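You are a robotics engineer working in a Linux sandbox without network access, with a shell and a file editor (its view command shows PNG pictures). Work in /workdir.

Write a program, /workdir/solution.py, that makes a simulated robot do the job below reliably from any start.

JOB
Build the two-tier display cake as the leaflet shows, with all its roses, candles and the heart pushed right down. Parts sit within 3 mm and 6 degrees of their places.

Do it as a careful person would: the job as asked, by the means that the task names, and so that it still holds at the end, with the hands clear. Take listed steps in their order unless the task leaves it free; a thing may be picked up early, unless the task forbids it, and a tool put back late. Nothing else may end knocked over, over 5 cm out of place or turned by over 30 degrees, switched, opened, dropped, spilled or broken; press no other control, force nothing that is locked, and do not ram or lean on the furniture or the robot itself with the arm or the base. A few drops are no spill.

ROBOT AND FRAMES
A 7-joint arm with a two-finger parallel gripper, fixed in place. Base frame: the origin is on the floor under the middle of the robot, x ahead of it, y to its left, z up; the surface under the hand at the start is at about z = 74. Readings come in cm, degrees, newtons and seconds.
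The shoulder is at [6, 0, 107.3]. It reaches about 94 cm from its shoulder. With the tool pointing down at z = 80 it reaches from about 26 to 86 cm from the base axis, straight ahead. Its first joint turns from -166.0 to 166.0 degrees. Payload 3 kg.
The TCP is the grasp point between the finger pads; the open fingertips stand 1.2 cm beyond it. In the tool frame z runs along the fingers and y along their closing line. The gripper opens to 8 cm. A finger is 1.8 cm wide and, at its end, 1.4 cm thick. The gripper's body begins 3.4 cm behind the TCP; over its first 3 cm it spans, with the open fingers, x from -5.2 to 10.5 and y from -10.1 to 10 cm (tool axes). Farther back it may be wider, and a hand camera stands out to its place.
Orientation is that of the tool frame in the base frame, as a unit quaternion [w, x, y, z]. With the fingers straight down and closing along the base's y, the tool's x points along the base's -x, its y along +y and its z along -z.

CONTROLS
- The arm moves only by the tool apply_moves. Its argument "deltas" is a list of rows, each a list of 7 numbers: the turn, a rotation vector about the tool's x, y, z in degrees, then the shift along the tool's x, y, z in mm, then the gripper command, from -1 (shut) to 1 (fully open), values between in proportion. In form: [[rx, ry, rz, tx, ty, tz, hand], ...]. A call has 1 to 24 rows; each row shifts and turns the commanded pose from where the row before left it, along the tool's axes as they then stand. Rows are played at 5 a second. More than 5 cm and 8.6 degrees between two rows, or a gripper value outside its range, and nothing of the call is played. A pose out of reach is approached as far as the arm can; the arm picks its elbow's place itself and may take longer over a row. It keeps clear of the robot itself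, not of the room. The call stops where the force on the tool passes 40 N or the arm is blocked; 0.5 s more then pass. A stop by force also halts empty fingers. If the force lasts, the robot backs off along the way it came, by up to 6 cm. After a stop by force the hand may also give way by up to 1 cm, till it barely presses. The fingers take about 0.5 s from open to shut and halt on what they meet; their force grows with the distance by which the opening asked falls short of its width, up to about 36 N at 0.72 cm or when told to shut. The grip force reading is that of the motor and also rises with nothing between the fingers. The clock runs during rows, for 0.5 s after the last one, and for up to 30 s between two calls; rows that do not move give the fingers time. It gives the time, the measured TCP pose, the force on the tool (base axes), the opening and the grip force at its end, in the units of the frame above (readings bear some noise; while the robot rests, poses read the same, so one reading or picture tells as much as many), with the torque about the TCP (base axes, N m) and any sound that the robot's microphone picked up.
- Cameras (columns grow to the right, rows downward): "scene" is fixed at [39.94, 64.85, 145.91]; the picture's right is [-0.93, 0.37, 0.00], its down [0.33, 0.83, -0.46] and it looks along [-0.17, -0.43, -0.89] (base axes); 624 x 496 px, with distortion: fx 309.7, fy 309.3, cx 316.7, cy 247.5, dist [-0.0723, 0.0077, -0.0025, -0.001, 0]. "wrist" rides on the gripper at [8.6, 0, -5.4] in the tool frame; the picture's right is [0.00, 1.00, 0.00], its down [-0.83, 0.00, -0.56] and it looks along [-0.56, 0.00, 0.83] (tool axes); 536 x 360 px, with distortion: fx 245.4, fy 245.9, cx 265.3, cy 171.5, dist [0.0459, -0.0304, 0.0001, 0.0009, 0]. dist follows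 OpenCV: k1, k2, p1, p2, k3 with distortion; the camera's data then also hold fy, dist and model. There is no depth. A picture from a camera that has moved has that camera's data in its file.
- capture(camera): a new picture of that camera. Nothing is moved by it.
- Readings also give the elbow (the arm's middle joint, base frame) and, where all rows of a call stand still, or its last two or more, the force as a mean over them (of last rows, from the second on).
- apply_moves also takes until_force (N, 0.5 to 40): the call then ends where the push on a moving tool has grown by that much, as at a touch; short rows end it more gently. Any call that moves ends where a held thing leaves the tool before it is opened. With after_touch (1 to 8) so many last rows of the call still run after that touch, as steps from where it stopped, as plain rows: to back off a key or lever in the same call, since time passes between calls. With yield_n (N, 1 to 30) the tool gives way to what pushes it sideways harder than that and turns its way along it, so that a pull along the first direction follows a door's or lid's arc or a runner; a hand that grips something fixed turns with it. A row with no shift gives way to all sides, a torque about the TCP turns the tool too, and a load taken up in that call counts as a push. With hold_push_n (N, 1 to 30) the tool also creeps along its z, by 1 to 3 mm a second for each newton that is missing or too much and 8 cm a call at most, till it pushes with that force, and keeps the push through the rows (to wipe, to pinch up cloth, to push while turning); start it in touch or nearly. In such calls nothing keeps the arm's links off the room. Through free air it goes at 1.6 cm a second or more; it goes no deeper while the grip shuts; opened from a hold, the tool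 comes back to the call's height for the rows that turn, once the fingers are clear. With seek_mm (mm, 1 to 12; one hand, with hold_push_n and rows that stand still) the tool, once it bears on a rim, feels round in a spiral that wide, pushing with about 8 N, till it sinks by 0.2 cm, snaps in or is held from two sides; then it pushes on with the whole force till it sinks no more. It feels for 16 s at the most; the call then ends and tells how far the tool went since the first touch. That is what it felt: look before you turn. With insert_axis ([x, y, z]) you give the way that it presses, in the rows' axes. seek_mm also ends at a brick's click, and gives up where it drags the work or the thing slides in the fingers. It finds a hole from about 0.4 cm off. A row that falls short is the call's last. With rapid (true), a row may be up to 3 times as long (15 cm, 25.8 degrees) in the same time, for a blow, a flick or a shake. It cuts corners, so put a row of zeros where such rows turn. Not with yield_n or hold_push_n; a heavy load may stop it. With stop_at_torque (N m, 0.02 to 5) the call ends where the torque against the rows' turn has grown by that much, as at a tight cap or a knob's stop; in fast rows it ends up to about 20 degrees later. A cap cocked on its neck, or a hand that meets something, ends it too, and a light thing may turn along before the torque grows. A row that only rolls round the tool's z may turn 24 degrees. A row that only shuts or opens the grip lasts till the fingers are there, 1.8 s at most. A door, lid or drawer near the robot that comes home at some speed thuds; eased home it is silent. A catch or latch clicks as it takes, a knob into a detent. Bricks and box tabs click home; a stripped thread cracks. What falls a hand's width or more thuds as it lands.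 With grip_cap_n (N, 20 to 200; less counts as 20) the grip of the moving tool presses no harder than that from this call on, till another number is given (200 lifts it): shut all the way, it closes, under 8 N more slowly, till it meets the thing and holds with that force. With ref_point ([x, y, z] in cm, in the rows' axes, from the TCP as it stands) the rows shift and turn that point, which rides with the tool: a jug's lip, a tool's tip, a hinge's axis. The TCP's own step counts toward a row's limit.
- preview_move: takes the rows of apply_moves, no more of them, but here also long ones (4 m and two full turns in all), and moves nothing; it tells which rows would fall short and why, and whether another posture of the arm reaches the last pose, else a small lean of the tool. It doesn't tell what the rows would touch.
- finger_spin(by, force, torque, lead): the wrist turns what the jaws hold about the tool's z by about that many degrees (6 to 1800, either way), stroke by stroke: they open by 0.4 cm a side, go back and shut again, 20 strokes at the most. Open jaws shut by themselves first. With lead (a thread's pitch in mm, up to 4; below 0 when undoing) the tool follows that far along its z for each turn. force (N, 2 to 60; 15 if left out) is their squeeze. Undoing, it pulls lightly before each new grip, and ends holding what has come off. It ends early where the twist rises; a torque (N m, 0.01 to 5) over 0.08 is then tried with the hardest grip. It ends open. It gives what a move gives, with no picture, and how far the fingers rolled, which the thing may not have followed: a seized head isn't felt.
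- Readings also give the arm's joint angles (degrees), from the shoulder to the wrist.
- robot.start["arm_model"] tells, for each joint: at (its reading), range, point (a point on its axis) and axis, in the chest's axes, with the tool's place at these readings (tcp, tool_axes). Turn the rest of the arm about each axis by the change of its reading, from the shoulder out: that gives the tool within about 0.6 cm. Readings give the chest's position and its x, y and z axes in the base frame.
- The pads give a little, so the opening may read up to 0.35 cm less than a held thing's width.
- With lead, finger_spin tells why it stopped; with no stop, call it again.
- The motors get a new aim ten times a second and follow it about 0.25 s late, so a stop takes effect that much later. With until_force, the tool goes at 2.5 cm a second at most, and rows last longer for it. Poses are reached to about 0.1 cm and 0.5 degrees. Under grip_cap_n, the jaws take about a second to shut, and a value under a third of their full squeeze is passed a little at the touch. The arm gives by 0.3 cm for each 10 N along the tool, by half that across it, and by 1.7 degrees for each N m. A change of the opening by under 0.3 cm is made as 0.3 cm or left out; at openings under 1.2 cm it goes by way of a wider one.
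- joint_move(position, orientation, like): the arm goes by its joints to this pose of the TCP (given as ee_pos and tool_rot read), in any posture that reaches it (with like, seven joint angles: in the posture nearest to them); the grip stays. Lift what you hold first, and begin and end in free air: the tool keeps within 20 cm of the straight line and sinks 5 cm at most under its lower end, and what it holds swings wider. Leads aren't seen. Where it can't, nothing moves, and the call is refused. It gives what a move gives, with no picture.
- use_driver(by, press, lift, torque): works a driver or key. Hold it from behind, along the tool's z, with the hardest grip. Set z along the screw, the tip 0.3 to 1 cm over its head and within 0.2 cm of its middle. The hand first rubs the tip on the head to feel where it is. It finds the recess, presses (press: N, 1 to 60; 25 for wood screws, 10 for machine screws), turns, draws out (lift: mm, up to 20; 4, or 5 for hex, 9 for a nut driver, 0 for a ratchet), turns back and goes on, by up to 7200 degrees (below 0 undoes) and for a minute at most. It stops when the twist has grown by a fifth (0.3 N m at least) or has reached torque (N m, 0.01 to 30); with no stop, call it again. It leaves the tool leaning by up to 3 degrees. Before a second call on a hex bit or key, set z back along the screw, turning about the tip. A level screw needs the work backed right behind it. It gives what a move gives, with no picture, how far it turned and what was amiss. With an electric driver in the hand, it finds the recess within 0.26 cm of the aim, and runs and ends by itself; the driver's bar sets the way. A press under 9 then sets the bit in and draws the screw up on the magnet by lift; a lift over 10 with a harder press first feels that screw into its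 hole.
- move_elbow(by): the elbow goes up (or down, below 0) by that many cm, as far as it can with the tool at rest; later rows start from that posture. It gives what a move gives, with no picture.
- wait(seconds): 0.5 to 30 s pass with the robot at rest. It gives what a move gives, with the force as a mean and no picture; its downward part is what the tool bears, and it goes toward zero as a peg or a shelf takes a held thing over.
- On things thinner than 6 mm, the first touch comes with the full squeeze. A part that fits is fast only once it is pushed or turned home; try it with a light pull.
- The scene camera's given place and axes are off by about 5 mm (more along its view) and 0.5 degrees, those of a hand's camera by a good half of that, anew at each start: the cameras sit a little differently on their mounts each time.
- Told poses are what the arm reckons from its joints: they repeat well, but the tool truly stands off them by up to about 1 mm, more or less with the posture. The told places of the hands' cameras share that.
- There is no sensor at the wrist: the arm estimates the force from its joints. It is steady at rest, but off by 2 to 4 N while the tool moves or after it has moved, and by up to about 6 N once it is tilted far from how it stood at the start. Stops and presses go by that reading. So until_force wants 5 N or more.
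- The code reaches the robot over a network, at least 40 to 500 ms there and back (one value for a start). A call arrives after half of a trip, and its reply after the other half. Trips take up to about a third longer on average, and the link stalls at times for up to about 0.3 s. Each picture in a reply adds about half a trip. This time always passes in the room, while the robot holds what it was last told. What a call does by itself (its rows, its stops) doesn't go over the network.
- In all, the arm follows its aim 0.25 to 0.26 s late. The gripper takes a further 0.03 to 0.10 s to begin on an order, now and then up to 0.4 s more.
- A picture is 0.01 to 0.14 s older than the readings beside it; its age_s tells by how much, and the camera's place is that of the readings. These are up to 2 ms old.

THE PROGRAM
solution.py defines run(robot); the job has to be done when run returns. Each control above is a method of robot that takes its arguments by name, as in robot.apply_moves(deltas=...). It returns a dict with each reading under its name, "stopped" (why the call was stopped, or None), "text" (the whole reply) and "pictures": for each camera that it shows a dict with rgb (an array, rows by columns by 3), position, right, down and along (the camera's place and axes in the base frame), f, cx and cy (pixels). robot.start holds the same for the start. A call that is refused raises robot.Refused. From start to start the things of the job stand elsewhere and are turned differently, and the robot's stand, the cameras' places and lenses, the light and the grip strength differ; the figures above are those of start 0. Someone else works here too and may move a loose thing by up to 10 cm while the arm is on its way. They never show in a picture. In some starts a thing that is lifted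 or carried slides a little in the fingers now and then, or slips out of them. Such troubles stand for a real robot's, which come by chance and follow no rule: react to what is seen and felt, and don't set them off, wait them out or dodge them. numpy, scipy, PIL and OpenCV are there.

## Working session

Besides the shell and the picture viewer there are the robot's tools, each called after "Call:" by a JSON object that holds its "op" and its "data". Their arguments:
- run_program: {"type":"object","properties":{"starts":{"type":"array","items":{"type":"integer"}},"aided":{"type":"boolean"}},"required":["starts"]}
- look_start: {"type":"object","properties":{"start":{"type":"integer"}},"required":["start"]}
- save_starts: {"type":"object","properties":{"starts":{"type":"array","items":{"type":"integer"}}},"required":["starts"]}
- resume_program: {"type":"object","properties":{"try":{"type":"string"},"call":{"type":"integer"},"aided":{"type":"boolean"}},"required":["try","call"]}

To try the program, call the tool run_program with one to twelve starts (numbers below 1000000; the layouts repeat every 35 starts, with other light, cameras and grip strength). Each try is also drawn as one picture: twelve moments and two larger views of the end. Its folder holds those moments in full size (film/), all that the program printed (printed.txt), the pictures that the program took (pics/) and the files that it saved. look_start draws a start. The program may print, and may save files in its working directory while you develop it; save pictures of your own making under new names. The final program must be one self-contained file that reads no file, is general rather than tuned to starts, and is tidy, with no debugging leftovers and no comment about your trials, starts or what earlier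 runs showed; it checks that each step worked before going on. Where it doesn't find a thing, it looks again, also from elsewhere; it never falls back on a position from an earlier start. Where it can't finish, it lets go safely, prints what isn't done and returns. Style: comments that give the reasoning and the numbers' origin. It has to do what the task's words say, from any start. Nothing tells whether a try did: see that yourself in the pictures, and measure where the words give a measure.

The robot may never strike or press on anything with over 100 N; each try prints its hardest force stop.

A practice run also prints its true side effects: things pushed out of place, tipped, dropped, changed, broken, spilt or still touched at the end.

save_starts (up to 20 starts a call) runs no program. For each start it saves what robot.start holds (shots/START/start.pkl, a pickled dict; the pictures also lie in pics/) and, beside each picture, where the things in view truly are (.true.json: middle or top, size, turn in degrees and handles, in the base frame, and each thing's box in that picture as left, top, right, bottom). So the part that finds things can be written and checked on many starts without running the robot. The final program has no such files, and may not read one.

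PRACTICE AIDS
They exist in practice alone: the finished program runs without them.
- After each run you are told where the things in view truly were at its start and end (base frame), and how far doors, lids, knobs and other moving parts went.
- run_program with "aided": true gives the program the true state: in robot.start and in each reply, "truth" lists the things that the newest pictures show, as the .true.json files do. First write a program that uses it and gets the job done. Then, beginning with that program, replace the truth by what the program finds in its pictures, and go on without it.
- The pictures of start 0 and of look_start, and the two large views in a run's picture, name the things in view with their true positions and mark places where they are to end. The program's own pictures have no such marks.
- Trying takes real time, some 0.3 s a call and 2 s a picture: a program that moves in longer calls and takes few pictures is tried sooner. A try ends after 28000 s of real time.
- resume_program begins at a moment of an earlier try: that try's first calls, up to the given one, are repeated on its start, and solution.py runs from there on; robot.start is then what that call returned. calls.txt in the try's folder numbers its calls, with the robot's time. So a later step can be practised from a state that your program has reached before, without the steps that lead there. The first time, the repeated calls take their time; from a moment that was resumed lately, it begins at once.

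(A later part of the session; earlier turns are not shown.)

```bash
cd /workdir; sed -n 236,440p dev/p7.py
```

```text
        self.arm, self.scene = Arm(robot), Scene()
        self.pilot = Pilot(self.arm, self.scene)
        self.eyes = Eyes(self.arm, self.pilot, self.scene)
        self.troubles = (Setback, robot.Refused)
        self.calibrated = self.surveyed = False
        self.station = None  # where the hand is about to work
        self.astray = None  # a part that fell or was laid down, as it was last known
        self.failures = 0  # to put the held part in its place
        self.rakings = 0

    # ---- where things go ----------------------------------------------------------------

    def borrowed(self, kind):
        """A candle that is in the hand before its turn serves as a rake; it goes back in the block."""
        return kind == "candle" and not self.scene.mounted("heart")

    def seat(self, kind):
        """The place of the next part of a kind. Far holes come first, while they are free."""
        scene, cake = self.scene, self.scene.cake
        if self.borrowed(kind):
            sites = [site for block in scene.lying_about("block") for site in block.point(BLOCK_SITES)]
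            others = [solid for thing in scene.loose if thing.kind != "block" for solid in thing.solids]
            sites.sort(key=lambda site: -round(gap(site[None] + 3 * UP, others, 6)))
            return Thing(kind, sites[0]) if sites else None
        if kind == "plate":
            height = CAKE_HEIGHT - HANDLING["pillar"].depth + PILLAR_SHOULDER
            return Thing(kind, cake.point(UP * height), cake.R)
        if kind == "tier":
            floor = scene.mounted("plate")[0].point(UP * PLATE_FLOOR)
            return Thing(kind, drawn_to(floor, cake.p), cake.R)
        base = cake if kind in ("rose", "pillar") else scene.mounted("tier")[0]
        holes = {"rose": ROSE_HOLES, "pillar": PILLAR_HOLES, "heart": TIER_HOLES[:1],
                 "candle": TIER_HOLES[1:]}[kind] + UP * HOLES[base.kind][0]
        free = [hole for hole in holes if all(np.linalg.norm(level(base.point(hole) - part.p)) > 1
                                              for part in scene.mounted(kind))]
        mouth = base.point(max(free, key=lambda hole: hole @ base.R.T @ cake.R @ [0.3, 1, 0]))
        if base is not cake:
            mouth = drawn_to(mouth, min(cake.point(holes), key=lambda p: np.linalg.norm(p - mouth)))
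        return Thing(kind, mouth - UP * HANDLING[kind].depth, cake.R)

    def placing(self, held):
        """The best station from which a part, held in this way, is put in its place."""
        kind, scene = held.kind, self.scene
        seat, handling = self.seat(kind), HANDLING[kind]
        if not seat:
            return None
        poses = [(0, *pose_for(Thing(kind, seat.p, seat.R @ turn(UP, spin)), held))
                 for spin in range(0, 360, handling.spin)]
        if kind == "heart":
            # The hand leaves it backward, and must have the reach for that.
            poses = [pose for pose in poses if best_posture(pose[1] - 9 * pose[2][:, 2], pose[2]) is not None]
        work = [scene.cake] + scene.mounted("plate") + scene.mounted("tier") + scene.lying_about("block")
        return self.pilot.choose(poses, handling.opening, work, handling.depth + 3.5)

    def picking(self, part, grips, opening):
        """The best of some grips on a loose part."""
        work = [part] + [thing for thing in self.scene.things() if thing.kind not in SPIKED
                         and thing is not part and gap(part.corners, thing.solids) < 0.2]
        return self.pilot.choose(grips, opening, work, 5.0)

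    def plan(self, part):
        """The best grip by which a part can be both taken and put in place: (cost, station)."""
        opening = HANDLING[part.kind].opening
        if part.kind in SPIKED:
            styles = [(0.3 * rank, spiked_grips(part, height, lean, side), opening)
                      for rank, (height, lean) in enumerate(SPIKED[part.kind]) for side in (1, -1)]
        elif part.kind == "plate":
            styles = [(0, [grip], opening) for grip in rim_grips(part)] + [(0, ring_grips(part), 2.0)]
        else:
            styles = [(0, [grip], opening) for grip in tier_grips(part)]
        picks = [(prior, self.picking(part, *style)) for prior, *style in styles]
        best = (np.inf, None)
        for cost, pick in sorted(((prior + pick.cost, pick) for prior, pick in picks if pick),
                                 key=lambda option: option[0]):
            place = cost < best[0] and self.placing(part.seen_from(pick.p, pick.R))
            if place and cost + place.cost < best[0]:
                best = (cost + place.cost, pick)
        return best

    def plan_move(self, part, limit=np.inf):
        """The best of any grips on a part that has to be laid somewhere else first."""
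        best = (limit, None)
        for opening, grips in odd_grips(part) if part.kind in SPIKED else ():
            pick = self.picking(part, [grip for grip in grips if grip[0] < best[0]], opening)
            if pick and pick.cost < best[0]:
                best = (pick.cost, pick)
        return best

    # ---- taking -------------------------------------------------------------------------

    def approach(self, station):
        self.station = station
        self.pilot.travel(station.p + UP * station.rise, station.R, station.posture)

    def holding(self):
        return self.arm.width > HANDLING[self.scene.held.kind].widths[0]

    def fetch(self, kind):
        """Takes a part of a kind; one that lies awkwardly is laid down anew instead."""
        if not self.scene.lying_about(kind):
            self.eyes.seek(kind)
        parts = self.scene.lying_about(kind)
        costs = [min(self.plan(part)[0], 50) for part in parts]
        if min(costs) > AWKWARD:
            costs = [min(cost, AWKWARD + self.plan_move(part)[0]) for cost, part in zip(costs, parts)]
        log("fetch", kind, np.array(costs))  #DBG
        part = self.eyes.inspect(parts[int(np.argmin(costs))])
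        if kind not in SPIKED:
            self.eyes.locate_stack()
        cost, pick = self.plan(part)
        if cost > AWKWARD:
            other_cost, other = self.plan_move(part)
            if min(cost - AWKWARD, other_cost) > HEMMED_IN and self.rake(part):
                return
            if AWKWARD + other_cost < cost:
                log("  re-lay %.1f %.1f" % (cost, other_cost))  #DBG
                self.pick(part, other, np.inf)
                return self.set_down()
        if not pick:
            raise Setback("the hand can't get at the %s" % kind)
        self.pick(part, pick, HANDLING[kind].widths[1])

    def pick(self, part, station, widest):
        arm, scene, kind = self.arm, self.scene, part.kind
        held = part.seen_from(station.p, station.R)
        log("  pick cost %.1f lean %.0f tilt %.0f camz %.2f" % (station.cost, angle_between(held.axis, -UP), angle_between(station.R[:, 2], -UP), station.R[2, 0]))  #DBG
        arm.set_opening(station.opening)
        self.approach(station)
        # A last look, from the posture of the grasp: someone may have moved the part.
        seen = self.eyes.confirm(part, [self.eyes.look()], by_holes=kind == "tier")
        if np.linalg.norm(seen.middle - part.middle) > 0.8:
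            raise Setback("the %s has moved" % kind)
        part = seen
        p, R = pose_for(part, held)
        arm.must(arm.glide(p + UP, R, pace=0.5, until_force=10))
        arm.settle(p + UP, R)
        if kind == "tier":
            # Aimed 0.3 too deep, the fingertip bears on the hole's mouth with about 8 N.
            arm.glide(p - 0.3 * UP, R, pace=0.15)
            arm.opening = 4.0
            arm.play([[0] * 6] * 6, grip_cap_n=HANDLING[kind].squeeze)
        else:
            if arm.feel(p - arm.p, pace=0.15):
                if arm.p[2] > p[2] + 0.4:
                    raise Setback("the fingers met something above the %s" % kind)
                arm.shift(0.2 * UP, pace=0.2)
            arm.squeeze(HANDLING[kind].squeeze)
        held = part.seen_from(arm.p, arm.R)
        scene.held = centred(held) if kind in SPIKED else held
        log("  grip w %.2f" % arm.width, arm.p - p, arm.force)  #DBG
        if not self.holding() or arm.width > widest:
            scene.held = None
            arm.set_opening(station.opening)
            raise Setback("the fingers missed the %s" % kind)
        scene.loose.remove(part)
        self.station, self.failures = None, 0
        arm.must(arm.shift(0.7 * UP, pace=0.1 if kind == "tier" else 0.25))
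        arm.must(arm.shift((station.rise - 0.7) * UP, pace=1.0))
        if not self.holding():
            raise Setback("the %s slipped out" % kind)
        if kind not in SPIKED:
            self.check_grip(self.eyes.look())

    def check_grip(self, view, sunk=None):
        """Sees how the part sits in the fingers: the tier sags, and any part may slide or turn.

        `sunk` tells how much lower than was thought its tip has been felt to be.
        """
        arm, scene = self.arm, self.scene
        part = scene.held.moved(arm.p, arm.R)
        pad = arm.p + arm.R @ PAD
        if part.kind == "tier":
            fit = Fit(part, [view], np.array([0.2, 0.1, 0.2, 3, 3, 3]), (), WIDE, arm.R, pad,
                      hole_marks(part, view))
            moved = fit.support > 0.5
            log("  in hand %.2f/%d" % (fit.support, fit.count), fit.thing.middle - part.middle, "ang %.1f" % angle_of(fit.thing.R @ part.R.T), "w %.2f" % arm.width, "| was", err(part), "fit", err(fit.thing))  #DBG
        elif sunk is not None:
            # With the tip's height known, one picture tells the rest well.
            fit = max((Fit(part.moved(0, turn(arm.R[:, 1], by), pad).moved(-sunk * UP), [view],
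                           np.array([0.5, 0.5, 0.08, 4, 4, 4]), (), WIDE, pivot=part.p - sunk * UP)
                       for by in (0, 6, -6, 12, -12)), key=lambda fit: fit.support)
            moved = fit.support > 0.7
            log("  felt %.2f: %.2f" % (sunk, fit.support), "tip", arm.R.T @ (fit.thing.p - part.p), "| was", err(part, arm.R), "fit", err(fit.thing, arm.R))  #DBG
        else:
            kept = Fit(part, [view], np.array([0.04, 0.04, 0.04, 0.5, 0.5, 0.5]), (), (2, 2), arm.R, pad)
            fit = kept if kept.support > 0.8 else slipped(part, view, arm.R, pad)
            # One picture tells depth less well than the grasp did: trust it only for a real slip.
            pixels = np.abs(view.project(fit.thing.corners) - view.project(part.corners)).max()
            moved = fit.support > max(0.8, kept.support + 0.2) and pixels > 4
            log("  in hand kept %.2f wide %.2f px %.1f" % (kept.support, fit.support, pixels), "SLIP" * bool(moved), "tip", arm.R.T @ (fit.thing.p - part.p), "ang %.1f" % angle_between(fit.thing.axis, part.axis), "| was", err(part, arm.R), "fit", err(fit.thing, arm.R))  #DBG
        if moved:
            scene.held = fit.thing.seen_from(arm.p, arm.R)

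    # ---- raking -------------------------------------------------------------------------

    def rake(self, part):
        """Pushes a part out of a corner with a candle's spike, which reaches 6 cm below the fingers.

        The hand is too wide for the gap behind the cake, and its fingers too short for the far
        end of the table. Tells whether it took a candle, which is then still in the hand.
        """
        arm, scene, kind = self.arm, self.scene, part.kind
        if kind not in SPIKED or part.corners[:, 2].min() > TABLE + 0.4 or self.rakings >= 6:
            return False
        height, opening = SPIKED["candle"][0][0], HANDLING["candle"].opening
```

```bash
cd /workdir; cat dev/p6.py
```

```text
# --------------------------------------------------------------------------------------
# Finding out what stands where
# --------------------------------------------------------------------------------------

# What is sought on the table, and how many. Big things come first: they hide the small.
KIT = {"tier": 1, "plate": 1, "block": 1, "bar": 1, "riser": 1,
       "pillar": 4, "heart": 1, "rose": 4, "candle": 4}
LEAFLET_ORDER = ("rose", "pillar", "plate", "tier", "heart", "candle")
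HOLDERS = ("block", "bar", "riser")


def convincing(fit):
    """Two thirds of the outline on edges and the right colours; nearly all, for white on white."""
    return fit.support + 1.25 * np.clip(fit.contrast, 0, 0.2) > 0.87


def overlap(thing, others):
    """Whether a thing would take up the same space as another."""
    def within(a, b):
        return gap(np.array([body.mean(0) for body in a.bodies]), b.solids) < -0.1

    return any(within(thing, other) or within(other, thing) for other in others)


def hole_marks(thing, view, turns=range(-16, 17, 2)):
    """The holes that a view shows (own frame) and their pixels: only they show a round thing's turn."""
    view, (height, holes, bores) = view.in_frame_of(thing), HOLES[thing.kind]
    holes, pixels = sight_holes(view, UP * height, 0.0, holes, bores, 0.8, turns)[:2]
    return (spot_points(view, holes + UP * height), pixels) if len(holes) else None


def find_leaflet(views, cake):
    """The leaflet leans back, by about 27 degrees, behind the cake and square to its holes."""
    covered = [view.shadow(cake.bodies, 2) for view in views]
    sheet = Sheet(cake.p, 48, 0.5, cake.R)
    maps, seen = blend(sheet, views, covered, ["white"])
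    best = (0.15, None)
    for away in AXES:
        along, across = sheet.x * away[0] + sheet.y * away[1], sheet.x * away[1] - sheet.y * away[0]
        strip = seen & (np.abs(across) < 18)
        for foot in np.arange(14, 42, 0.5):
            before, behind = (maps["white"][strip & (np.abs(along - foot - by) < 1.6)]
                              for by in (-1.7, 1.7))
            if min(len(before), len(behind)) > 60 and behind.mean() - before.mean() > best[0]:
                R = cake.R @ frame(UP, np.cross(away, UP)) @ turn([1, 0, 0], -27)
                best = (behind.mean() - before.mean(), Thing("leaflet", cake.point(away * foot), R))
    if best[1] is None:
        return None
    return Fit(best[1], views, np.array([4, 0.7, 0.05, 1.5, 0.2, 5]), cake.solids,
               (12, 8, 4, 2, 2), frame(UP, best[1].R[:, 0]), best[1].p).thing


def find_walls(views, cake):
    """Side walls: a long straight line at which the dark table gives way to something light."""
    walls, feet = [], np.arange(24, 86)
    for away in (cake.R[:, 0], -cake.R[:, 0]):
        points = cake.p + feet[:, None, None] * away + np.arange(-35, 36)[:, None] * cake.R[:, 1]
        steps = False
        for view in views:
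            pixels = view.project(points)
            light = np.where(view.shows(pixels), view.read(view.rgb.mean(2), pixels), np.nan)
            steps = steps | (np.minimum(light[4:-3], light[7:]) > 1.25 * light[:-7])
        # 28 cm of it at least: no round or loose thing has so long an edge.
        foot = np.argmax(steps.sum(1))
        if steps[foot].sum() >= 28:
            walls.append(Box(cake.p + away * (feet[foot] + 50), frame(UP, away), (100, 500, 500)))
    return walls


class Eyes:
    """Takes the pictures and keeps the scene up to date with them."""

    def __init__(self, arm, pilot, scene):
        self.arm, self.pilot, self.scene = arm, pilot, scene
        self.mount, self.gains = np.zeros(6), np.ones(3)
        self.vanished = []  # parts as they were last known

    def look(self, past_load=False):
        arm = self.arm
        picture = arm.robot.capture(camera="wrist")["pictures"]["wrist"]
        view = View(picture, self.mount, self.gains)
        view.hide_fingers(arm.p, arm.R, arm.width)
        if past_load and self.scene.held:
            view.hidden |= view.shadow(self.scene.held.moved(arm.p, arm.R).bodies, 5)
        keep(self, picture, view)  #DBG
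        return view

    def look_at(self, target, distance, slants=(0, 15, 30), avoid=(), wide=None):
        for extra in (0, 4, 9, 16):
            pose = self.pilot.viewpoint(target, distance + extra, slants, avoid, wide)
            if pose:
                self.pilot.travel(*pose)
                return self.look(past_load=True)
        raise Setback("no place to look at %s from" % np.round(target))

    def overview(self, places, distance=44):
        """Views from above places that are given across and beyond the cake."""
        views, cake = [], self.scene.cake
        for across, beyond in places:
            try:
                views.append(self.look_at(cake.point([across, beyond, 0]), distance, wide=cake.R[:, 0]))
            except Setback:
                # Some of these places may be out of reach; a stop, though, is for the job.
                self.arm.must(not self.arm.stopped)
        if not views:
            raise Setback("the hand can't get high over the table")
        return views

    def set_cake(self, centre, yaw):
        """The cake's frame has its y along the row of holes that leads away from the robot."""
        toward = self.scene.fixtures[0].R[:, 1] if self.scene.fixtures else centre - SHOULDER
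        yaw = azimuth(toward) - 90 + wrap(yaw - azimuth(toward), 90)
        self.scene.stack = [Thing("cake", at_height(centre, TABLE), turn(UP, yaw))]

    def find_cake(self, views):
        spot, score = max(map(spot_cake, views), key=lambda found: found[1])
        for side in (0, 40, -40, 80, -80):
            if score > 5.5:
                break
            target = at_height(SHOULDER + 55 * heading(self.arm.q[0] + side), TABLE)
            spot, score = spot_cake(self.look_at(target, 44))
        if score <= 5.5:
            raise Setback("the cake is not seen")
        self.set_cake(*spot)

    def get_bearings(self):
        """Finds the cake, the leaflet and the walls, and calibrates the hand camera."""
        arm, scene = self.arm, self.scene
        fixed = View(arm.robot.capture(camera="scene")["pictures"]["scene"])
        scene.walls = [Can(fixed.place - 2 * UP, fixed.place + 10 * UP, 6)]
        self.find_cake([fixed, self.look()])
        views = self.overview([(0, -4)])
        self.find_cake(views)
        leaflet = find_leaflet(views, scene.cake)
        scene.fixtures = [leaflet] if leaflet else []
        view = self.look_at(scene.cake.point(UP * CAKE_HEIGHT), 22)
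        self.find_cake([view])
        # The cake's bare middle is the grey card: in plain light it reads (200, 188, 166).
        top = scene.cake.point(UP * CAKE_HEIGHT)
        cream = np.median(Sheet(top, 2.5, 0.25).draw(view, view.rgb)[0], (0, 1)) / self.gains
        gains = np.array([200, 188, 166]) / cream
        self.gains = gains / gains.mean() * np.clip(gains.mean(), 0.85, 1.25)
        # Four views, the hand rolled a quarter turn between them, tell mount from place.
        p, R = top + 9 * UP, frame(-UP, SHOULDER - top)
        R = R @ turn(UP, 100 - best_posture(p, R)[6])
        self.pilot.travel(p, R, best_posture(p, R))
        views = [self.look()]
        for _ in range(3):
            arm.must(arm.glide(p, arm.R @ turn(UP, -90), turn_pace=20))
            views.append(self.look())
        self.mount, centre, yaw, miss = calibrate(views, top, scene.cake.yaw)
        log("cal", self.mount[:3], centre, yaw, miss, "gains", gains, "leaflet", leaflet and (scene.cake.R.T @ (leaflet.p - scene.cake.p), angle_between(leaflet.axis, UP)))  #DBG
        if miss > 0.8:
            self.mount = np.zeros(6)
            raise Setback("the views of the cake don't agree")
        self.set_cake(centre, yaw)

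    # ---- the loose things ---------------------------------------------------------------

    def missing(self, kind):
        scene = self.scene
        have = scene.mounted(kind) + scene.lying_about(kind)
        return KIT[kind] - len(have) - bool(scene.held and scene.held.kind == kind)

    def adopt(self, fits):
        """Adds the best of some fits to the scene, as far as such things are missing."""
        log(" ", fits and fits[0].thing.kind, " ".join("%.2f/%.2f" % (f.support, f.contrast) for f in fits))  #DBG
        for fit in sorted(filter(convincing, fits), key=lambda fit: -fit.merit):
            thing = fit.thing
            if self.missing(thing.kind) > 0 and not overlap(thing, self.scene.things()) \
                    and thing.corners[:, 2].min() > TABLE - 0.5:
                self.scene.loose.append(thing)

    def find(self, kind, views, known):
        """Adds the things of a kind that the views show where they were, or on the table."""
        scene = self.scene
        self.adopt([Fit(thing, views, ON_SURFACE, scene.solids()) for thing in known
                    if thing.kind == kind and self.missing(kind) > 0])
        if self.missing(kind) > 0:
            # The robot's own white base is in the pictures, too.
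            guesses = [guess for guess in search(kind, views, scene.things(), scene.cake.p, 64)
                       if np.linalg.norm(guess.p[:2]) > 24]
            self.adopt([Fit(guess, views, ON_SURFACE, scene.solids(), WIDE if kind in HOLDERS else NEAR)
                        for guess in guesses[:3 * self.missing(kind) + 3]])

    def find_standing(self, views):
        """Adds the roses and candles that stand in the block's holes."""
        scene = self.scene
        for block in scene.lying_about("block"):
            fits = [max((Fit(Thing(kind, site), views, STANDING, scene.solids())
                         for kind in ("rose", "candle")), key=lambda fit: fit.merit)
                    for site in block.point(BLOCK_SITES)]
            log("  sites", " ".join("%s%.2f/%.2f" % (f.thing.kind[0], f.support, f.contrast) for f in fits))  #DBG
            for fit in sorted(filter(convincing, fits), key=lambda fit: -fit.merit):
                if self.missing(fit.thing.kind) > 0:
                    scene.loose.append(fit.thing)

    def survey(self):
        """Looks over the whole table, and again from nearer places while a part is missing."""
        scene, views, known = self.scene, [], self.scene.loose
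        for places, distance in (([(0, -4), (-28, -4), (26, -6)], 44),
                                 ([(14, 13), (-14, 13), (-36, 6), (-18, -22), (18, -22)], 34)):
            views += self.overview(places, distance)
            self.track_cake(views)
            scene.loose = []
            for kind in KIT:
                self.find(kind, views, known)
                if kind == "block":
                    self.find_standing(views)
                if kind == "riser" and self.missing(kind):
                    # It is hidden under the plate.
                    scene.loose += [Thing(kind, at_height(plate.p, TABLE))
                                    for plate in scene.lying_about("plate") if plate.p[2] > TABLE + 1]
            scene.walls[1:] = scene.walls[1:] or find_walls(views, scene.cake)
            log("walls", [(scene.cake.R.T @ (w.centre - 50 * w.axes[:, 0] - scene.cake.p))[:2] for w in scene.walls[1:]])  #DBG
            log("survey missing", {k: self.missing(k) for k in KIT if self.missing(k)}, [(t.kind, *np.round(scene.cake.R.T @ (t.middle - scene.cake.p)).astype(int).tolist()) for t in scene.loose])  #DBG
            if not any(self.missing(kind) for kind in LEAFLET_ORDER):
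                break
        self.vanished += [thing for thing in known if not overlap(thing, scene.loose)]

    def hunt(self, kind, place, guesses=()):
        """Looks from three sides for a part near a place: it may lie on or against something."""
        scene, views = self.scene, []
        tops = sorted(thing.point(UP * HOLES[thing.kind][0])[2] if thing.kind in HOLES else TABLE + 3
                      for thing in scene.things() if thing.kind in ("block", "bar", *HOLES)
                      and np.linalg.norm(level(thing.middle - place)) < 12)
        target = at_height(place, (max(tops, default=TABLE) + TABLE) / 2)
        for slants in ((0, 15, 30), (30, 40, 20), (30, 40, 20)):
            views.append(self.look_at(target, 27, slants, [view.place for view in views]))
        guesses = list(guesses)
        for surface in [TABLE, TABLE + 1.5] + tops:
            guesses += search(kind, views, scene.things(), place, 16, surface, 0.12)[:2]
        if kind == "rose":
            # Its round head tells little of how it lies.
            guesses += [Thing(kind, guess.point(UP * 3.3) - 3.3 * R[:, 2], R) for guess in guesses[::2]
                        for R in [np.eye(3)] + [frame(heading(a) + 0.5 * UP) for a in range(0, 360, 45)]]
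        else:
            guesses += [guess.moved(0, turn(np.cross(UP, heading(guess.yaw + 90)), by), guess.middle)
                        for guess in guesses for by in (-30, 30)]
        fits = [Fit(guess, views, ANY_POSE, scene.solids(), (14, 10) + WIDE) for guess in guesses]
        self.adopt(sorted(fits, key=lambda fit: -fit.merit)[:5])
        log("hunt", kind, place, "missing", self.missing(kind), [(t.middle, err(t)) for t in scene.lying_about(kind)[-1:]])  #DBG

    def find_again(self, part):
        """Finds a part that fell or was laid down: it may have rolled."""
        self.vanished.append(part)
        self.hunt(part.kind, part.middle, [part])
        if self.missing(part.kind):
            self.survey()
        return min(self.scene.lying_about(part.kind), default=None,
                   key=lambda thing: np.linalg.norm(thing.middle - part.middle))

    def seek(self, kind):
        """The last resort: close looks where such a part was, on the cake, and all round it."""
        scene = self.scene
        places = [thing.middle for thing in self.vanished[::-1] if thing.kind == kind][:3]
        places += [thing.p for thing in scene.lying_about("block") + [scene.cake]]
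        places += [scene.cake.p + 24 * heading(a) for a in range(0, 360, 45)]
        for place in places:
            try:
                self.hunt(kind, place)
            except Setback:
                self.arm.must(not self.arm.stopped)
            if scene.lying_about(kind):
                return
        raise Setback("no %s is to be seen" % kind)

    def refit(self, thing, views, slack, but=None):
        return Fit(thing, views, slack, self.scene.solids((thing, but)), WIDE,
                   marks=hole_marks(thing, views[0]) if thing.kind == "tier" and thing in self.scene.stack else None)

    def confirm(self, thing, views, by_holes=True):
        """A loose part as near views show it, unless hidden; a setback if it isn't there."""
        standing = thing.axis[2] > 0.95 and thing.kind in ("rose", "candle")
        spin = 0.4 if abs(thing.axis[2]) < 0.95 or thing.kind == "block" else 0.001
        slack = STANDING if standing else ON_SURFACE * [0.4, 0.4, 1, 1, 1, spin]
        fit = self.refit(thing, views, slack)
        log("  confirm", thing.kind, "%.2f/%.2f/%d" % (fit.support, fit.contrast, fit.count), fit.thing.middle - thing.middle, err(fit.thing))  #DBG
        if fit.count < 12:
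            return thing
        if not convincing(fit):
            raise Setback("the %s is not where it was" % thing.kind)
        seen = self.by_holes(fit.thing, views[-1]) if by_holes else fit.thing
        return self.scene.replace(thing, seen)

    def by_holes(self, thing, view):
        """The plate's and the tier's turn show only in their holes, which also place them best."""
        if thing.kind not in HOLES:
            return thing
        view, (height, holes, bores) = view.in_frame_of(thing), HOLES[thing.kind]
        holes, pixels, _, yaw = sight_holes(view, UP * height, 0.0, holes, bores, 0.6, range(-45, 45, 2))
        if len(holes) < (2 if thing.kind == "plate" else 4):
            raise Setback("the %s's holes are not seen" % thing.kind)
        # The plate's rim is a better mark of its middle than its two to four holes.
        anchor = 200 if thing.kind == "plate" else 0
        fit = least_squares(lambda x: [*hole_misses(view, holes, pixels, at_height(x, height), x[2]),
                                       *anchor * x[:2]], [0, 0, yaw])
        log("    holes", len(holes), fit.x, "rms %.2f" % np.sqrt(np.mean(fit.fun ** 2)))  #DBG
        return Thing(thing.kind, thing.point(level(fit.x)), thing.R @ turn(UP, fit.x[2]))

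    def inspect(self, part):
        """A loose part as a close look shows it; its neighbours are measured anew, too."""
        scene = self.scene
        top = at_height(part.middle, part.corners[:, 2].max())
        view = self.look_at(top, 19, (25, 35, 15) if part.kind == "candle" else (0, 15, 30))
        if part.kind == "pillar":
            # End for end, a pillar looks much the same from afar: its collars change places.
            turned = part.moved(0, turn(UP, 180), part.point(UP * 4.96))
            fits = [self.refit(guess, [view], ON_SURFACE * 0.4, but=part) for guess in (part, turned)]
            part = scene.replace(part, max(fits, key=lambda fit: fit.merit).thing)
            log("  ends", ["%.2f" % f.merit for f in fits])  #DBG
        part = self.confirm(part, [view])
        for other in scene.loose:
            if other is not part and other.kind in ("pillar", "heart") \
                    and np.linalg.norm(other.middle - part.middle) < 12:
                fit = self.refit(other, [view], ON_SURFACE * [0.2, 0.2, 1, 1, 1, 0.3])
                if convincing(fit):
                    scene.replace(other, fit.thing)
        return part

    # ---- the cake and what stands on it -------------------------------------------------

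    def track_cake(self, views):
        """Follows the cake, by its outline, if someone has moved it. Tells whether so."""
        scene = self.scene
        others = [thing for thing in scene.things() if thing not in scene.stack]
        screens = [solid for thing in scene.things((scene.cake,)) for solid in thing.solids]
        slack = ON_SURFACE * [1, 1, 1, 1, 1, 0.01]
        fit = Fit(scene.cake, views, slack, screens)
        log("  cake %.2f/%.2f/%d" % (fit.support, fit.contrast, fit.count), fit.thing.p - scene.cake.p)  #DBG
        if fit.support < 0.6:
            guesses = search("cake", views, others, scene.cake.p, 14)[:3]
            fit = max([fit] + [Fit(guess, views, slack) for guess in guesses], key=lambda f: f.merit)
        moved = fit.support > 0.45 and np.linalg.norm(fit.thing.p - scene.cake.p) > 0.7
        if moved:
            scene.move_stack(fit.thing.p - scene.cake.p)
        return moved

    def landmarks(self, view, turns):
        """Pairs of where marks on the top of the stack were thought to be and are seen."""
        scene = self.scene
        for plate in scene.mounted("plate"):
            if not scene.mounted("tier"):
                fit = Fit(plate, [view], np.array([0.5, 0.5, 0.02, 0.2, 0.2, 0.1]))
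                log("  plate %.2f/%.2f/%d" % (fit.support, fit.contrast, fit.count))  #DBG
                return [(plate.p, fit.thing.p)] * (fit.support > 0.6)
        base = (scene.mounted("tier") or [scene.cake])[0]
        height, holes, bores = HOLES[base.kind]
        top, pairs = base.point(UP * height), []
        parts = [thing for thing in scene.stack if abs(thing.p[2] + 2.5 - top[2]) < 1]
        free = np.array([all(np.linalg.norm(level(part.p - mouth)) > 1 for part in parts)
                         for mouth in base.point(holes)])
        if free.any():
            found, pixels = sight_holes(view, top, base.yaw, holes[free], bores[free], 0.8, turns)[:2]
            for hole, pixel in zip(found, pixels):
                mouth = base.point(hole + UP * height)
                depth = spot_points(view, mouth[None])[0, 2]
                pairs.append((mouth, view.on_level(pixel, depth)[0]))
        if len(pairs) < 2 + (base is scene.cake):
            # Most holes are filled by now: the roses' heads serve instead, or the tier's rim.
            for thing in scene.mounted("rose") if base is scene.cake else [base]:
                fit = Fit(thing, [view], STANDING * [1, 1, 1, 0.1, 0.1, 1], scene.solids([thing]))
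                pairs += [(thing.p, fit.thing.p)] * (fit.support > 0.6)
        return pairs

    def locate_stack(self):
        """Measures, from straight above, where the top of the stack is now."""
        scene, used, turns, carried = self.scene, [], range(-4, 5, 2), False
        for _ in range(4):
            base = (scene.mounted("tier") or scene.mounted("plate") or [scene.cake])[0]
            # From 14 cm the plate's rim stands out beyond the cake's, against the dark table.
            distance = {"cake": 22, "plate": 14, "tier": 17}[base.kind]
            view = self.look_at(base.point(UP * HOLES[base.kind][0]), distance, avoid=used)
            if base.kind != "plate" and self.track_cake([view]):
                self.turn_stack(view)
                carried = True
                continue
            pairs = self.landmarks(view, turns)
            if pairs:
                thought, seen = (np.array(side)[:, :2] for side in zip(*pairs))
                a, b = thought - thought.mean(0), seen - seen.mean(0)
                # The 3 cm squared keep the turn as it was where there is but one mark.
                by = np.arctan2((a[:, 0] * b[:, 1] - a[:, 1] * b[:, 0]).sum(), (a * b).sum() + 3)
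                log("  stack", len(pairs), seen.mean(0) - thought.mean(0), "turn %.2f" % np.degrees(by), "res %.2f" % np.abs(b - a @ about_z(by)[:2, :2].T).max())  #DBG
                if np.abs(b - a @ about_z(by)[:2, :2].T).max() < 0.25:
                    # A small shift is the top's own, within its play; the cake is far heavier.
                    shift = seen.mean(0) - thought.mean(0)
                    whole = carried or np.linalg.norm(shift) > 0.4
                    scene.move_stack(shift, np.degrees(by), at_height(thought.mean(0), 0),
                                     0 if whole else scene.stack.index(base))
                    return
            used.append(view.place)
            carried |= self.track_cake(self.overview([(0, -4)]))
        raise Setback("the cake's holes are not found")

    def turn_stack(self, view):
        """After the cake was moved: the turn that puts its roses on red, else its holes on dark."""
        scene = self.scene
        base = (scene.mounted("tier") or [scene.cake])[0]
        if base is scene.cake and scene.mounted("rose"):
            heads = np.vstack([rose.bodies[0] for rose in scene.mounted("rose")]) - base.p
            by = max(range(-44, 45), key=lambda by: view.read(
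                view.classes["red"], view.project(base.p + heads @ turn(UP, by).T)).sum())
        else:
            height, holes, bores = HOLES[base.kind]
            by = lock_holes(view, view.rgb.mean(2), base.point(UP * height), base.yaw, holes, bores,
                            1.0, range(-44, 45, 2))[1] - base.yaw
        scene.move_stack(np.zeros(3), by, base.p)
```

```bash
cd /workdir; cat dev/p4.py
```

```text
# --------------------------------------------------------------------------------------
# The things' shapes, as convex pieces (cm, measured on close pictures and by touch)
# --------------------------------------------------------------------------------------

class Turned:
    """A round piece, given by (height, radius) along the thing's own z."""

    def __init__(self, colour, *profile):
        self.colour = colour
        heights, radii = np.array(profile, float).T
        self.low, self.high, self.radius = heights[0], heights[-1], radii.max()
        circle = np.array([heading(a) for a in range(0, 360, 18 if self.radius < 2 else 6)])
        self.corners = np.vstack([circle * r + UP * z for z, r in profile])

    def solid(self, p, R):
        return Can(p + R[:, 2] * self.low, p + R[:, 2] * self.high, self.radius)


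class Angular:
    """Any other convex piece, given by its corners."""

    def __init__(self, colour, corners):
        self.colour, self.corners = colour, corners

    def solid(self, p, R):
        low, high = self.corners.min(0), self.corners.max(0)
        return Box(p + R @ (low + high) / 2, R, high - low)


def brick(colour, length, width, height):
    return Angular(colour, box_skin((-length / 2, length / 2), (-width / 2, width / 2),
                                    (0, height), 4))


def heart_half(side):
    lobe = [(side * 0.87 + 0.88 * x, 8.67 + 0.88 * z) for x, z, _ in map(heading, range(0, 360, 20))]
    return Angular("gold", np.array([(x, y, z) for x, z in lobe + [(0, 6.56)] for y in (-0.42, 0.42)]))


# Spiked parts have their origin at the spike's tip, the others in the middle of their foot.
# The first piece has the colour that the thing is sought by.
SHAPES = {
    "rose": [Turned("red", (2.8, 1.16), (3.3, 1.3), (3.8, 1.19), (4.1, 0.88)),
             Turned("green", (2.4, 0.85), (2.75, 1.26), (2.8, 1.26)),
             Turned("white", (0, 0.05), (0.47, 0.27), (2.4, 0.27))],
    "pillar": [Turned("white", (3.17, 0.85), (6.72, 0.85)),
               Turned("white", (0.04, 0.3), (0.45, 0.5), (2.45, 0.5)),
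               Turned("white", (2.45, 1.1), (2.97, 1.1), (3.17, 0.85)),
               Turned("white", (6.72, 0.85), (6.97, 1.1), (7.48, 1.1)),
               Turned("white", (7.48, 0.4), (8.15, 0.4), (8.36, 0.25))],
    "candle": [Turned("orange", (3.5, 0.55), (8.4, 0.55), (8.73, 0.3)),
               Turned("white", (2.6, 0.76), (3.5, 0.76)),
               Turned("white", (0, 0.05), (0.38, 0.24), (2.6, 0.24))],
    "heart": [heart_half(1), heart_half(-1),
              Turned("gold", (2.75, 0.23), (6.9, 0.23)),
              Turned("gold", (2.4, 0.67), (2.75, 0.67)),
              Turned("gold", (0, 0.05), (0.4, 0.21), (2.4, 0.21))],
    "plate": [Turned("white", (0, 7.5), (0.4, 7.5)), Turned("white", (0.4, 5.5), (1.2, 5.5))],
    "tier": [Turned("pink", (5.4, 4.3), (5.9, 4.3)), Turned("pale", (0, 5), (5, 5), (5.3, 4.85)),
             Turned("pale", (5.35, 4.78), (5.6, 4.87), (5.85, 4.72))],
    "cake": [Turned("white", (1.2, 9.9), (8.2, 9.9)), Turned("white", (0, 11.8), (1.2, 11.8))],
    "block": [brick("wood", 15, 15, 3)],
    "bar": [brick("wood", 20, 4.5, 3)],
    "riser": [Turned("wood", (0, 3.5), (3, 3.5))],
    "leaflet": [brick("white", 42, 0.4, 29.7)]}


class Thing:
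    """A thing of one of these shapes, with the place and the axes of its own frame."""

    def __init__(self, kind, p, R=np.eye(3)):
        self.kind, self.p, self.R = kind, np.asarray(p, float), R
        self.pieces = SHAPES[kind]

    def point(self, local):
        return self.p + np.asarray(local, float) @ self.R.T

    def moved(self, shift, R=np.eye(3), about=np.zeros(3)):
        return Thing(self.kind, about + R @ (self.p - about) + shift, R @ self.R)

    def seen_from(self, p, R):
        """The same thing in the frame of a tool that stands at p, R."""
        return self.moved(-R.T @ p, R.T)

    @property
    def axis(self):
        return self.R[:, 2]

    @property
    def yaw(self):
        return azimuth(self.R[:, 0])

    @cached_property
    def bodies(self):
        return [self.point(piece.corners) for piece in self.pieces]

    @cached_property
    def corners(self):
        return np.vstack(self.bodies)

    @cached_property
    def middle(self):
        corners = np.vstack([piece.corners for piece in self.pieces])
        return self.point((corners.min(0) + corners.max(0)) / 2)

    @cached_property
    def solids(self):
        return [piece.solid(self.p, self.R) for piece in self.pieces]


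# --------------------------------------------------------------------------------------
# Fitting a shape's outline to the edges in pictures
# --------------------------------------------------------------------------------------

# How far off a first guess may be (cm and degrees, in the base's axes).
ON_SURFACE = np.array([2, 2, 0.02, 0.3, 0.3, 15])
ANY_POSE = np.array([2, 2, 2, 25, 25, 25])
STANDING = np.array([0.6, 0.6, 0.05, 1, 1, 1])
# Pixels within which edges are sought, pass by pass.
NEAR, WIDE = (6, 4, 3, 2, 2), (10, 6, 4, 3, 2, 2)


def outline(thing, view, screens):
    """Visible points on a thing's outline: own-frame places, outward normals, their pieces."""
    found, hulls = [], []
    for number, body in enumerate(thing.bodies):
        if ((body - view.place) @ view.axes[:, 2]).min() < 1:
            continue
        pixels = view.project(body)
        ring = cv2.convexHull(pixels.astype(np.float32), returnPoints=False).ravel()
        sides = np.roll(pixels[ring], -1, 0) - pixels[ring]
        lengths = np.linalg.norm(sides, axis=1) + 1e-9
        normals = sides[:, ::-1] * [1, -1] / lengths[:, None]
        ends = np.cumsum(lengths)
        along = np.arange(0, ends[-1], max(2.0, ends[-1] / 160))
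        side = np.searchsorted(ends, along)
        share = (1 - (ends[side] - along) / lengths[side])[:, None]
        corners = thing.pieces[number].corners
        places = corners[ring][side] * (1 - share) + corners[np.roll(ring, -1)][side] * share
        found.append((places, normals[side], np.full(len(side), number)))
        hulls.append((number, normals, (pixels[ring] * normals).sum(1)))
    if not found:
        return np.empty((0, 3)), np.empty((0, 2)), np.empty(0, int)
    places, normals, numbers = (np.concatenate(column) for column in zip(*found))
    points = thing.point(places)
    pixels = view.project(points)
    keep = view.shows(pixels + 2 * normals) & view.shows(pixels - 2 * normals)
    for number, facing, offsets in hulls:
        keep &= (numbers == number) | (((pixels + 0.7 * normals) @ facing.T - offsets).max(1) > 0)
    to_eye = (view.place - points) / np.linalg.norm(view.place - points, axis=1)[:, None]
    sight = points[:, None] + to_eye[:, None] * np.geomspace(0.6, 16, 11)[:, None]
    for solid in screens:
        if solid.distance(thing.middle) < 22:
            keep &= solid.distance(sight).min(1) > 0.1
    return places[keep], normals[keep], numbers[keep]


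def edges(thing, view, places, normals, numbers, span):
    """Along each normal, within `span` pixels: the best edge's offset and strength.

    Also how much more like the piece's colour it is inside of the outline than outside.
    """
    steps = np.arange(-span - 2, span + 2.1, 0.5)
    line = view.project(thing.point(places))[:, None] + steps[:, None] * normals[:, None]
    beside = normals[:, None, ::-1] * [1, -1]
    colours = sum(view.read(view.rgb, line + beside * by) for by in (-1, 0, 1)) / 3
    like = np.zeros(line.shape[:2])
    for number in np.unique(numbers):
        image = view.classes[thing.pieces[number].colour]
        like[numbers == number] = view.read(image, line[numbers == number])
    change = np.linalg.norm(colours[:, 4:] - colours[:, :-4], axis=2)
    before, here, after = change[:, 1:-3], change[:, 2:-2], change[:, 3:-1]
    inside, outside, offsets = like[:, :-8], like[:, 8:], steps[4:-4]
    # A change of 40 grey levels is a sure edge: stronger ones mustn't outweigh it by much.
    score = ((here >= before) & (here > after)) * here / (here + 25) \
        * (0.2 + inside) * (1.3 - outside) * np.exp(-(offsets / span) ** 2)
    rows, best = np.arange(len(line)), np.argmax(score, 1)
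    a, b, c = before[rows, best], here[rows, best], after[rows, best]
    offset = offsets[best] + 0.25 * np.clip((c - a) / np.maximum(2 * b - a - c, 1e-3), -1, 1)
    middle = len(offsets) // 2
    return offset, b * (score[rows, best] > 0), like[:, middle + 1] - like[:, middle + 8]


class Fit:
    """A thing moved so that its outline lies on the edges that some views show.

    `slack` tells how far off it may have been: cm along and degrees about `axes`, round
    `pivot`. `screens` are solids that may hide it; `marks` are points on it (own frame) with
    their pixels in the first view. Of the result, `support` is the share of the outline that
    lies on edges, `contrast` how well the colours agree, `count` how many points were seen.
    """

    def __init__(self, thing, views, slack, screens=(), spans=NEAR, axes=np.eye(3),
                 pivot=None, marks=None):
        self.start, self.views, self.screens, self.axes = thing, views, screens, axes
        self.marks = marks
        self.pivot = thing.middle if pivot is None else pivot
        self.slack = np.concatenate([slack[:3], np.radians(slack[3:])])
        self.change = np.zeros(6)
        for span in spans:
            self.improve(span)
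        self.thing = self.posed(self.change)
        misses, strengths, contrasts, _ = self.measure(2)
        self.count = len(misses)
        self.support = float(np.sum((np.abs(misses) < 1.2) & (strengths > 10)) / max(self.count, 20))
        self.contrast = float(contrasts.sum() / max(self.count, 20))
        self.merit = self.support ** 2 * (max(self.contrast, 0) + 0.05)

    def posed(self, change):
        shift, spin = (change * self.slack).reshape(2, 3)
        return self.start.moved(self.axes @ shift, turn_by(self.axes @ spin), self.pivot)

    def measure(self, span):
        thing = self.posed(self.change)
        nudged = [self.posed(self.change + 1e-3 * np.eye(6)[i]) for i in range(6)]
        found = [(np.empty(0), np.empty(0), np.empty(0), np.empty((0, 6)))]
        for view in self.views:
            places, normals, numbers = outline(thing, view, self.screens)
            if len(places):
                pixels = view.project(thing.point(places))
                slopes = [((view.project(other.point(places)) - pixels) * normals).sum(1) / 1e-3
                          for other in nudged]
                found.append((*edges(thing, view, places, normals, numbers, span),
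                              np.column_stack(slopes)))
        return [np.concatenate(column) for column in zip(*found)]

    def improve(self, span):
        misses, strengths, _, slopes = self.measure(span)
        # Shading makes a whole outline seem up to a pixel fatter or thinner: a seventh unknown.
        slopes = np.column_stack([slopes, np.full(len(misses), 0.7)])
        # Neighbours err alike, so a whole outline counts as 25 points good to half a pixel.
        trust = ramp(strengths, 5, 20) * min(1, 25 / max(len(misses), 1)) / 0.5 ** 2
        if self.marks:
            places, pixels = self.marks
            now, *nudged = (self.views[0].project(self.posed(self.change + by).point(places)).ravel()
                            for by in 1e-3 * np.eye(7, 6, -1))
            slopes = np.vstack([slopes, np.column_stack([*(nudged - now) / 1e-3, 0 * now])])
            misses = np.append(misses, pixels.ravel() - now)
            trust = np.append(trust, np.full(len(now), 1 / 0.5 ** 2))
        step = np.zeros(7)
        for _ in range(4):
            weights = trust / (1 + ((misses - slopes @ step) / (0.4 * span)) ** 2)
            step = np.linalg.solve(slopes.T * weights @ slopes + np.eye(7),
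                                   slopes.T @ (weights * misses) - np.append(self.change, 0))
        self.change = self.change + step[:6]


# --------------------------------------------------------------------------------------
# Searching the table
# --------------------------------------------------------------------------------------

def resting(kind, tilt, height):
    return Thing(kind, UP * height, turn([1, 0, 0], tilt))


# How each thing can come to rest on a level surface, and the turn after which it looks alike.
RESTS = {"rose": [(resting("rose", 67, 0.08), 360), (resting("rose", 180, 4.2), 1)],
         "pillar": [(resting("pillar", 90, 1.1), 360)],
         "candle": [(resting("candle", 92.7, 0.88), 360)],
         "heart": [(resting("heart", 93, 0.83), 360)],
         "plate": [(resting("plate", 0, 3), 1), (resting("plate", 0, 0), 1)],
         "tier": [(resting("tier", 0, 0), 1)],
         "cake": [(resting("cake", 0, 0), 1)],
         "block": [(resting("block", 0, 0), 90)],
         "bar": [(resting("bar", 0, 0), 180)],
         "riser": [(resting("riser", 0, 0), 1)]}


def footprint(thing):
    """Seen from above: sample points in each colour of a thing and just round it."""
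    step = 0.05
    half = int((np.abs(np.vstack(thing.bodies) - thing.middle)[:, :2].max() + 1.5) / step)
    canvas = np.zeros((2 * half, 2 * half), np.uint8)
    colours = list(dict.fromkeys(piece.colour for piece in thing.pieces))
    for piece, body in sorted(zip(thing.pieces, thing.bodies), key=lambda pair: pair[1][:, 2].max()):
        cells = np.round((body - thing.middle)[:, :2] / step + half).astype(np.int32)
        cv2.fillConvexPoly(canvas, cv2.convexHull(cells), 1 + colours.index(piece.colour))

    def sample(mask):
        cells = np.argwhere(mask)[:, ::-1]
        return (cells[np.random.default_rng(0).permutation(len(cells))[:120]] - half) * step

    away = ndimage.distance_transform_edt(canvas == 0) * step
    inside = {colour: sample(canvas == 1 + i) for i, colour in enumerate(colours)
              if (canvas == 1 + i).sum() * step ** 2 > 0.6}
    return inside, sample((away > 0.3) & (away < 1.0))


def blend(sheet, views, covered, colours):
    """The colour classes on a sheet, as a mean of the views that see each cell."""
    total, maps = np.zeros(sheet.x.shape), {colour: 0 for colour in colours}
    for view, mask in zip(views, covered):
        pixels = view.project(sheet.points)
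        ray = sheet.points - view.place
        # A steep, near view is sharper and less upset by a thing's height.
        weight = (ray[..., 2] / (ray * ray).sum(-1)) ** 2 * view.shows(pixels) \
            * (view.read(mask.astype(np.float32), pixels) < 0.5)
        total += weight
        for colour in colours:
            maps[colour] += weight * view.read(view.classes[colour], pixels)
    return {colour: (maps[colour] / (total + 1e-12)).astype(np.float32) for colour in colours}, total > 0


def match(sheet, maps, seen, cells, inside, outside, yaws):
    """For each cell the best yaw of a footprint, and how well it then agrees (0 to 1)."""
    shares = {colour: 0.3 if i else 1.0 for i, colour in enumerate(inside)}
    scores = []
    for yaw in yaws:
        def mean(points, colour):
            offsets = np.round(points @ turn(UP, yaw)[:2, :2].T / sheet.step).astype(int)
            row, column = np.moveaxis(np.clip(cells[:, None] + offsets[:, ::-1], 0, 2 * sheet.count), -1, 0)
            return maps[colour][row, column].sum(1) / (seen[row, column].sum(1) + 1e-6), \
                seen[row, column].mean(1)

        score = 0
        for colour, points in inside.items():
            (within, shown), (around, shown_around) = mean(points, colour), mean(outside, colour)
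            score = score + shares[colour] * (within - around) * ramp(shown, 0.15, 0.8) \
                * ramp(shown_around, 0.1, 0.4)
        scores.append(score / sum(shares.values()))
    return np.asarray(yaws)[np.argmax(scores, 0)], np.max(scores, 0)


def search(kind, views, others, centre, half, surface=TABLE, least=0.2):
    """Likely poses of a thing that rests within `half` cm of a centre, the best first."""
    covered = [view.shadow([body for other in others for body in other.bodies
                            if body[:, 2].max() > surface + 0.5], 2) for view in views]
    found = []
    for rest, period in RESTS[kind]:
        inside, outside = footprint(rest)
        size = np.abs(outside).max()
        # Upright things are known by their top, lying ones by their widest section.
        height = rest.bodies[0][:, 2].max() if rest.axis[2] > 0.99 else rest.bodies[0][:, 2].mean()
        sheet = Sheet(at_height(centre, surface + height), half + size, 0.25 if size < 6.5 else 0.5)
        maps, seen = blend(sheet, views, covered, inside)
        if size > 7.5:
            # Roses and candles leave gaps, up to 3.5 cm wide, in the top of what they stand in.
            maps = {colour: seen * cv2.morphologyEx(image, cv2.MORPH_CLOSE, disc_kernel(1.9 / sheet.step))
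                    for colour, image in maps.items()}
        main = next(iter(maps.values()))
        blur = 0.8 / sheet.step if rest.axis[2] < 0.99 else 0.4 * size / sheet.step
        bump = cv2.GaussianBlur(main, (0, 0), blur) - cv2.GaussianBlur(main, (0, 0), 2.5 * blur)
        bump = cv2.dilate(bump, disc_kernel(4)) * (np.hypot(sheet.x, sheet.y) < half)
        cells = np.argwhere(bump > 0.04)
        cells = cells[np.argsort(-bump[bump > 0.04])[:5000]]
        if not len(cells):
            continue
        yaws, scores = match(sheet, maps, seen, cells, inside, outside,
                             np.arange(0, period, min(12, 70 / size)))
        for i in np.argsort(-scores)[:np.sum(scores > least)]:
            place = sheet.point(*cells[i])
            if all(np.linalg.norm(level(place - thing.middle)) > 1.8 or abs(thing.axis[2] - rest.axis[2]) > 0.1
                   for _, thing in found):
                shift = at_height(place - rest.middle, surface)
                found.append((scores[i], rest.moved(shift, turn(UP, yaws[i]), level(rest.middle))))
    return [thing for _, thing in sorted(found, key=lambda f: -f[0])]
```

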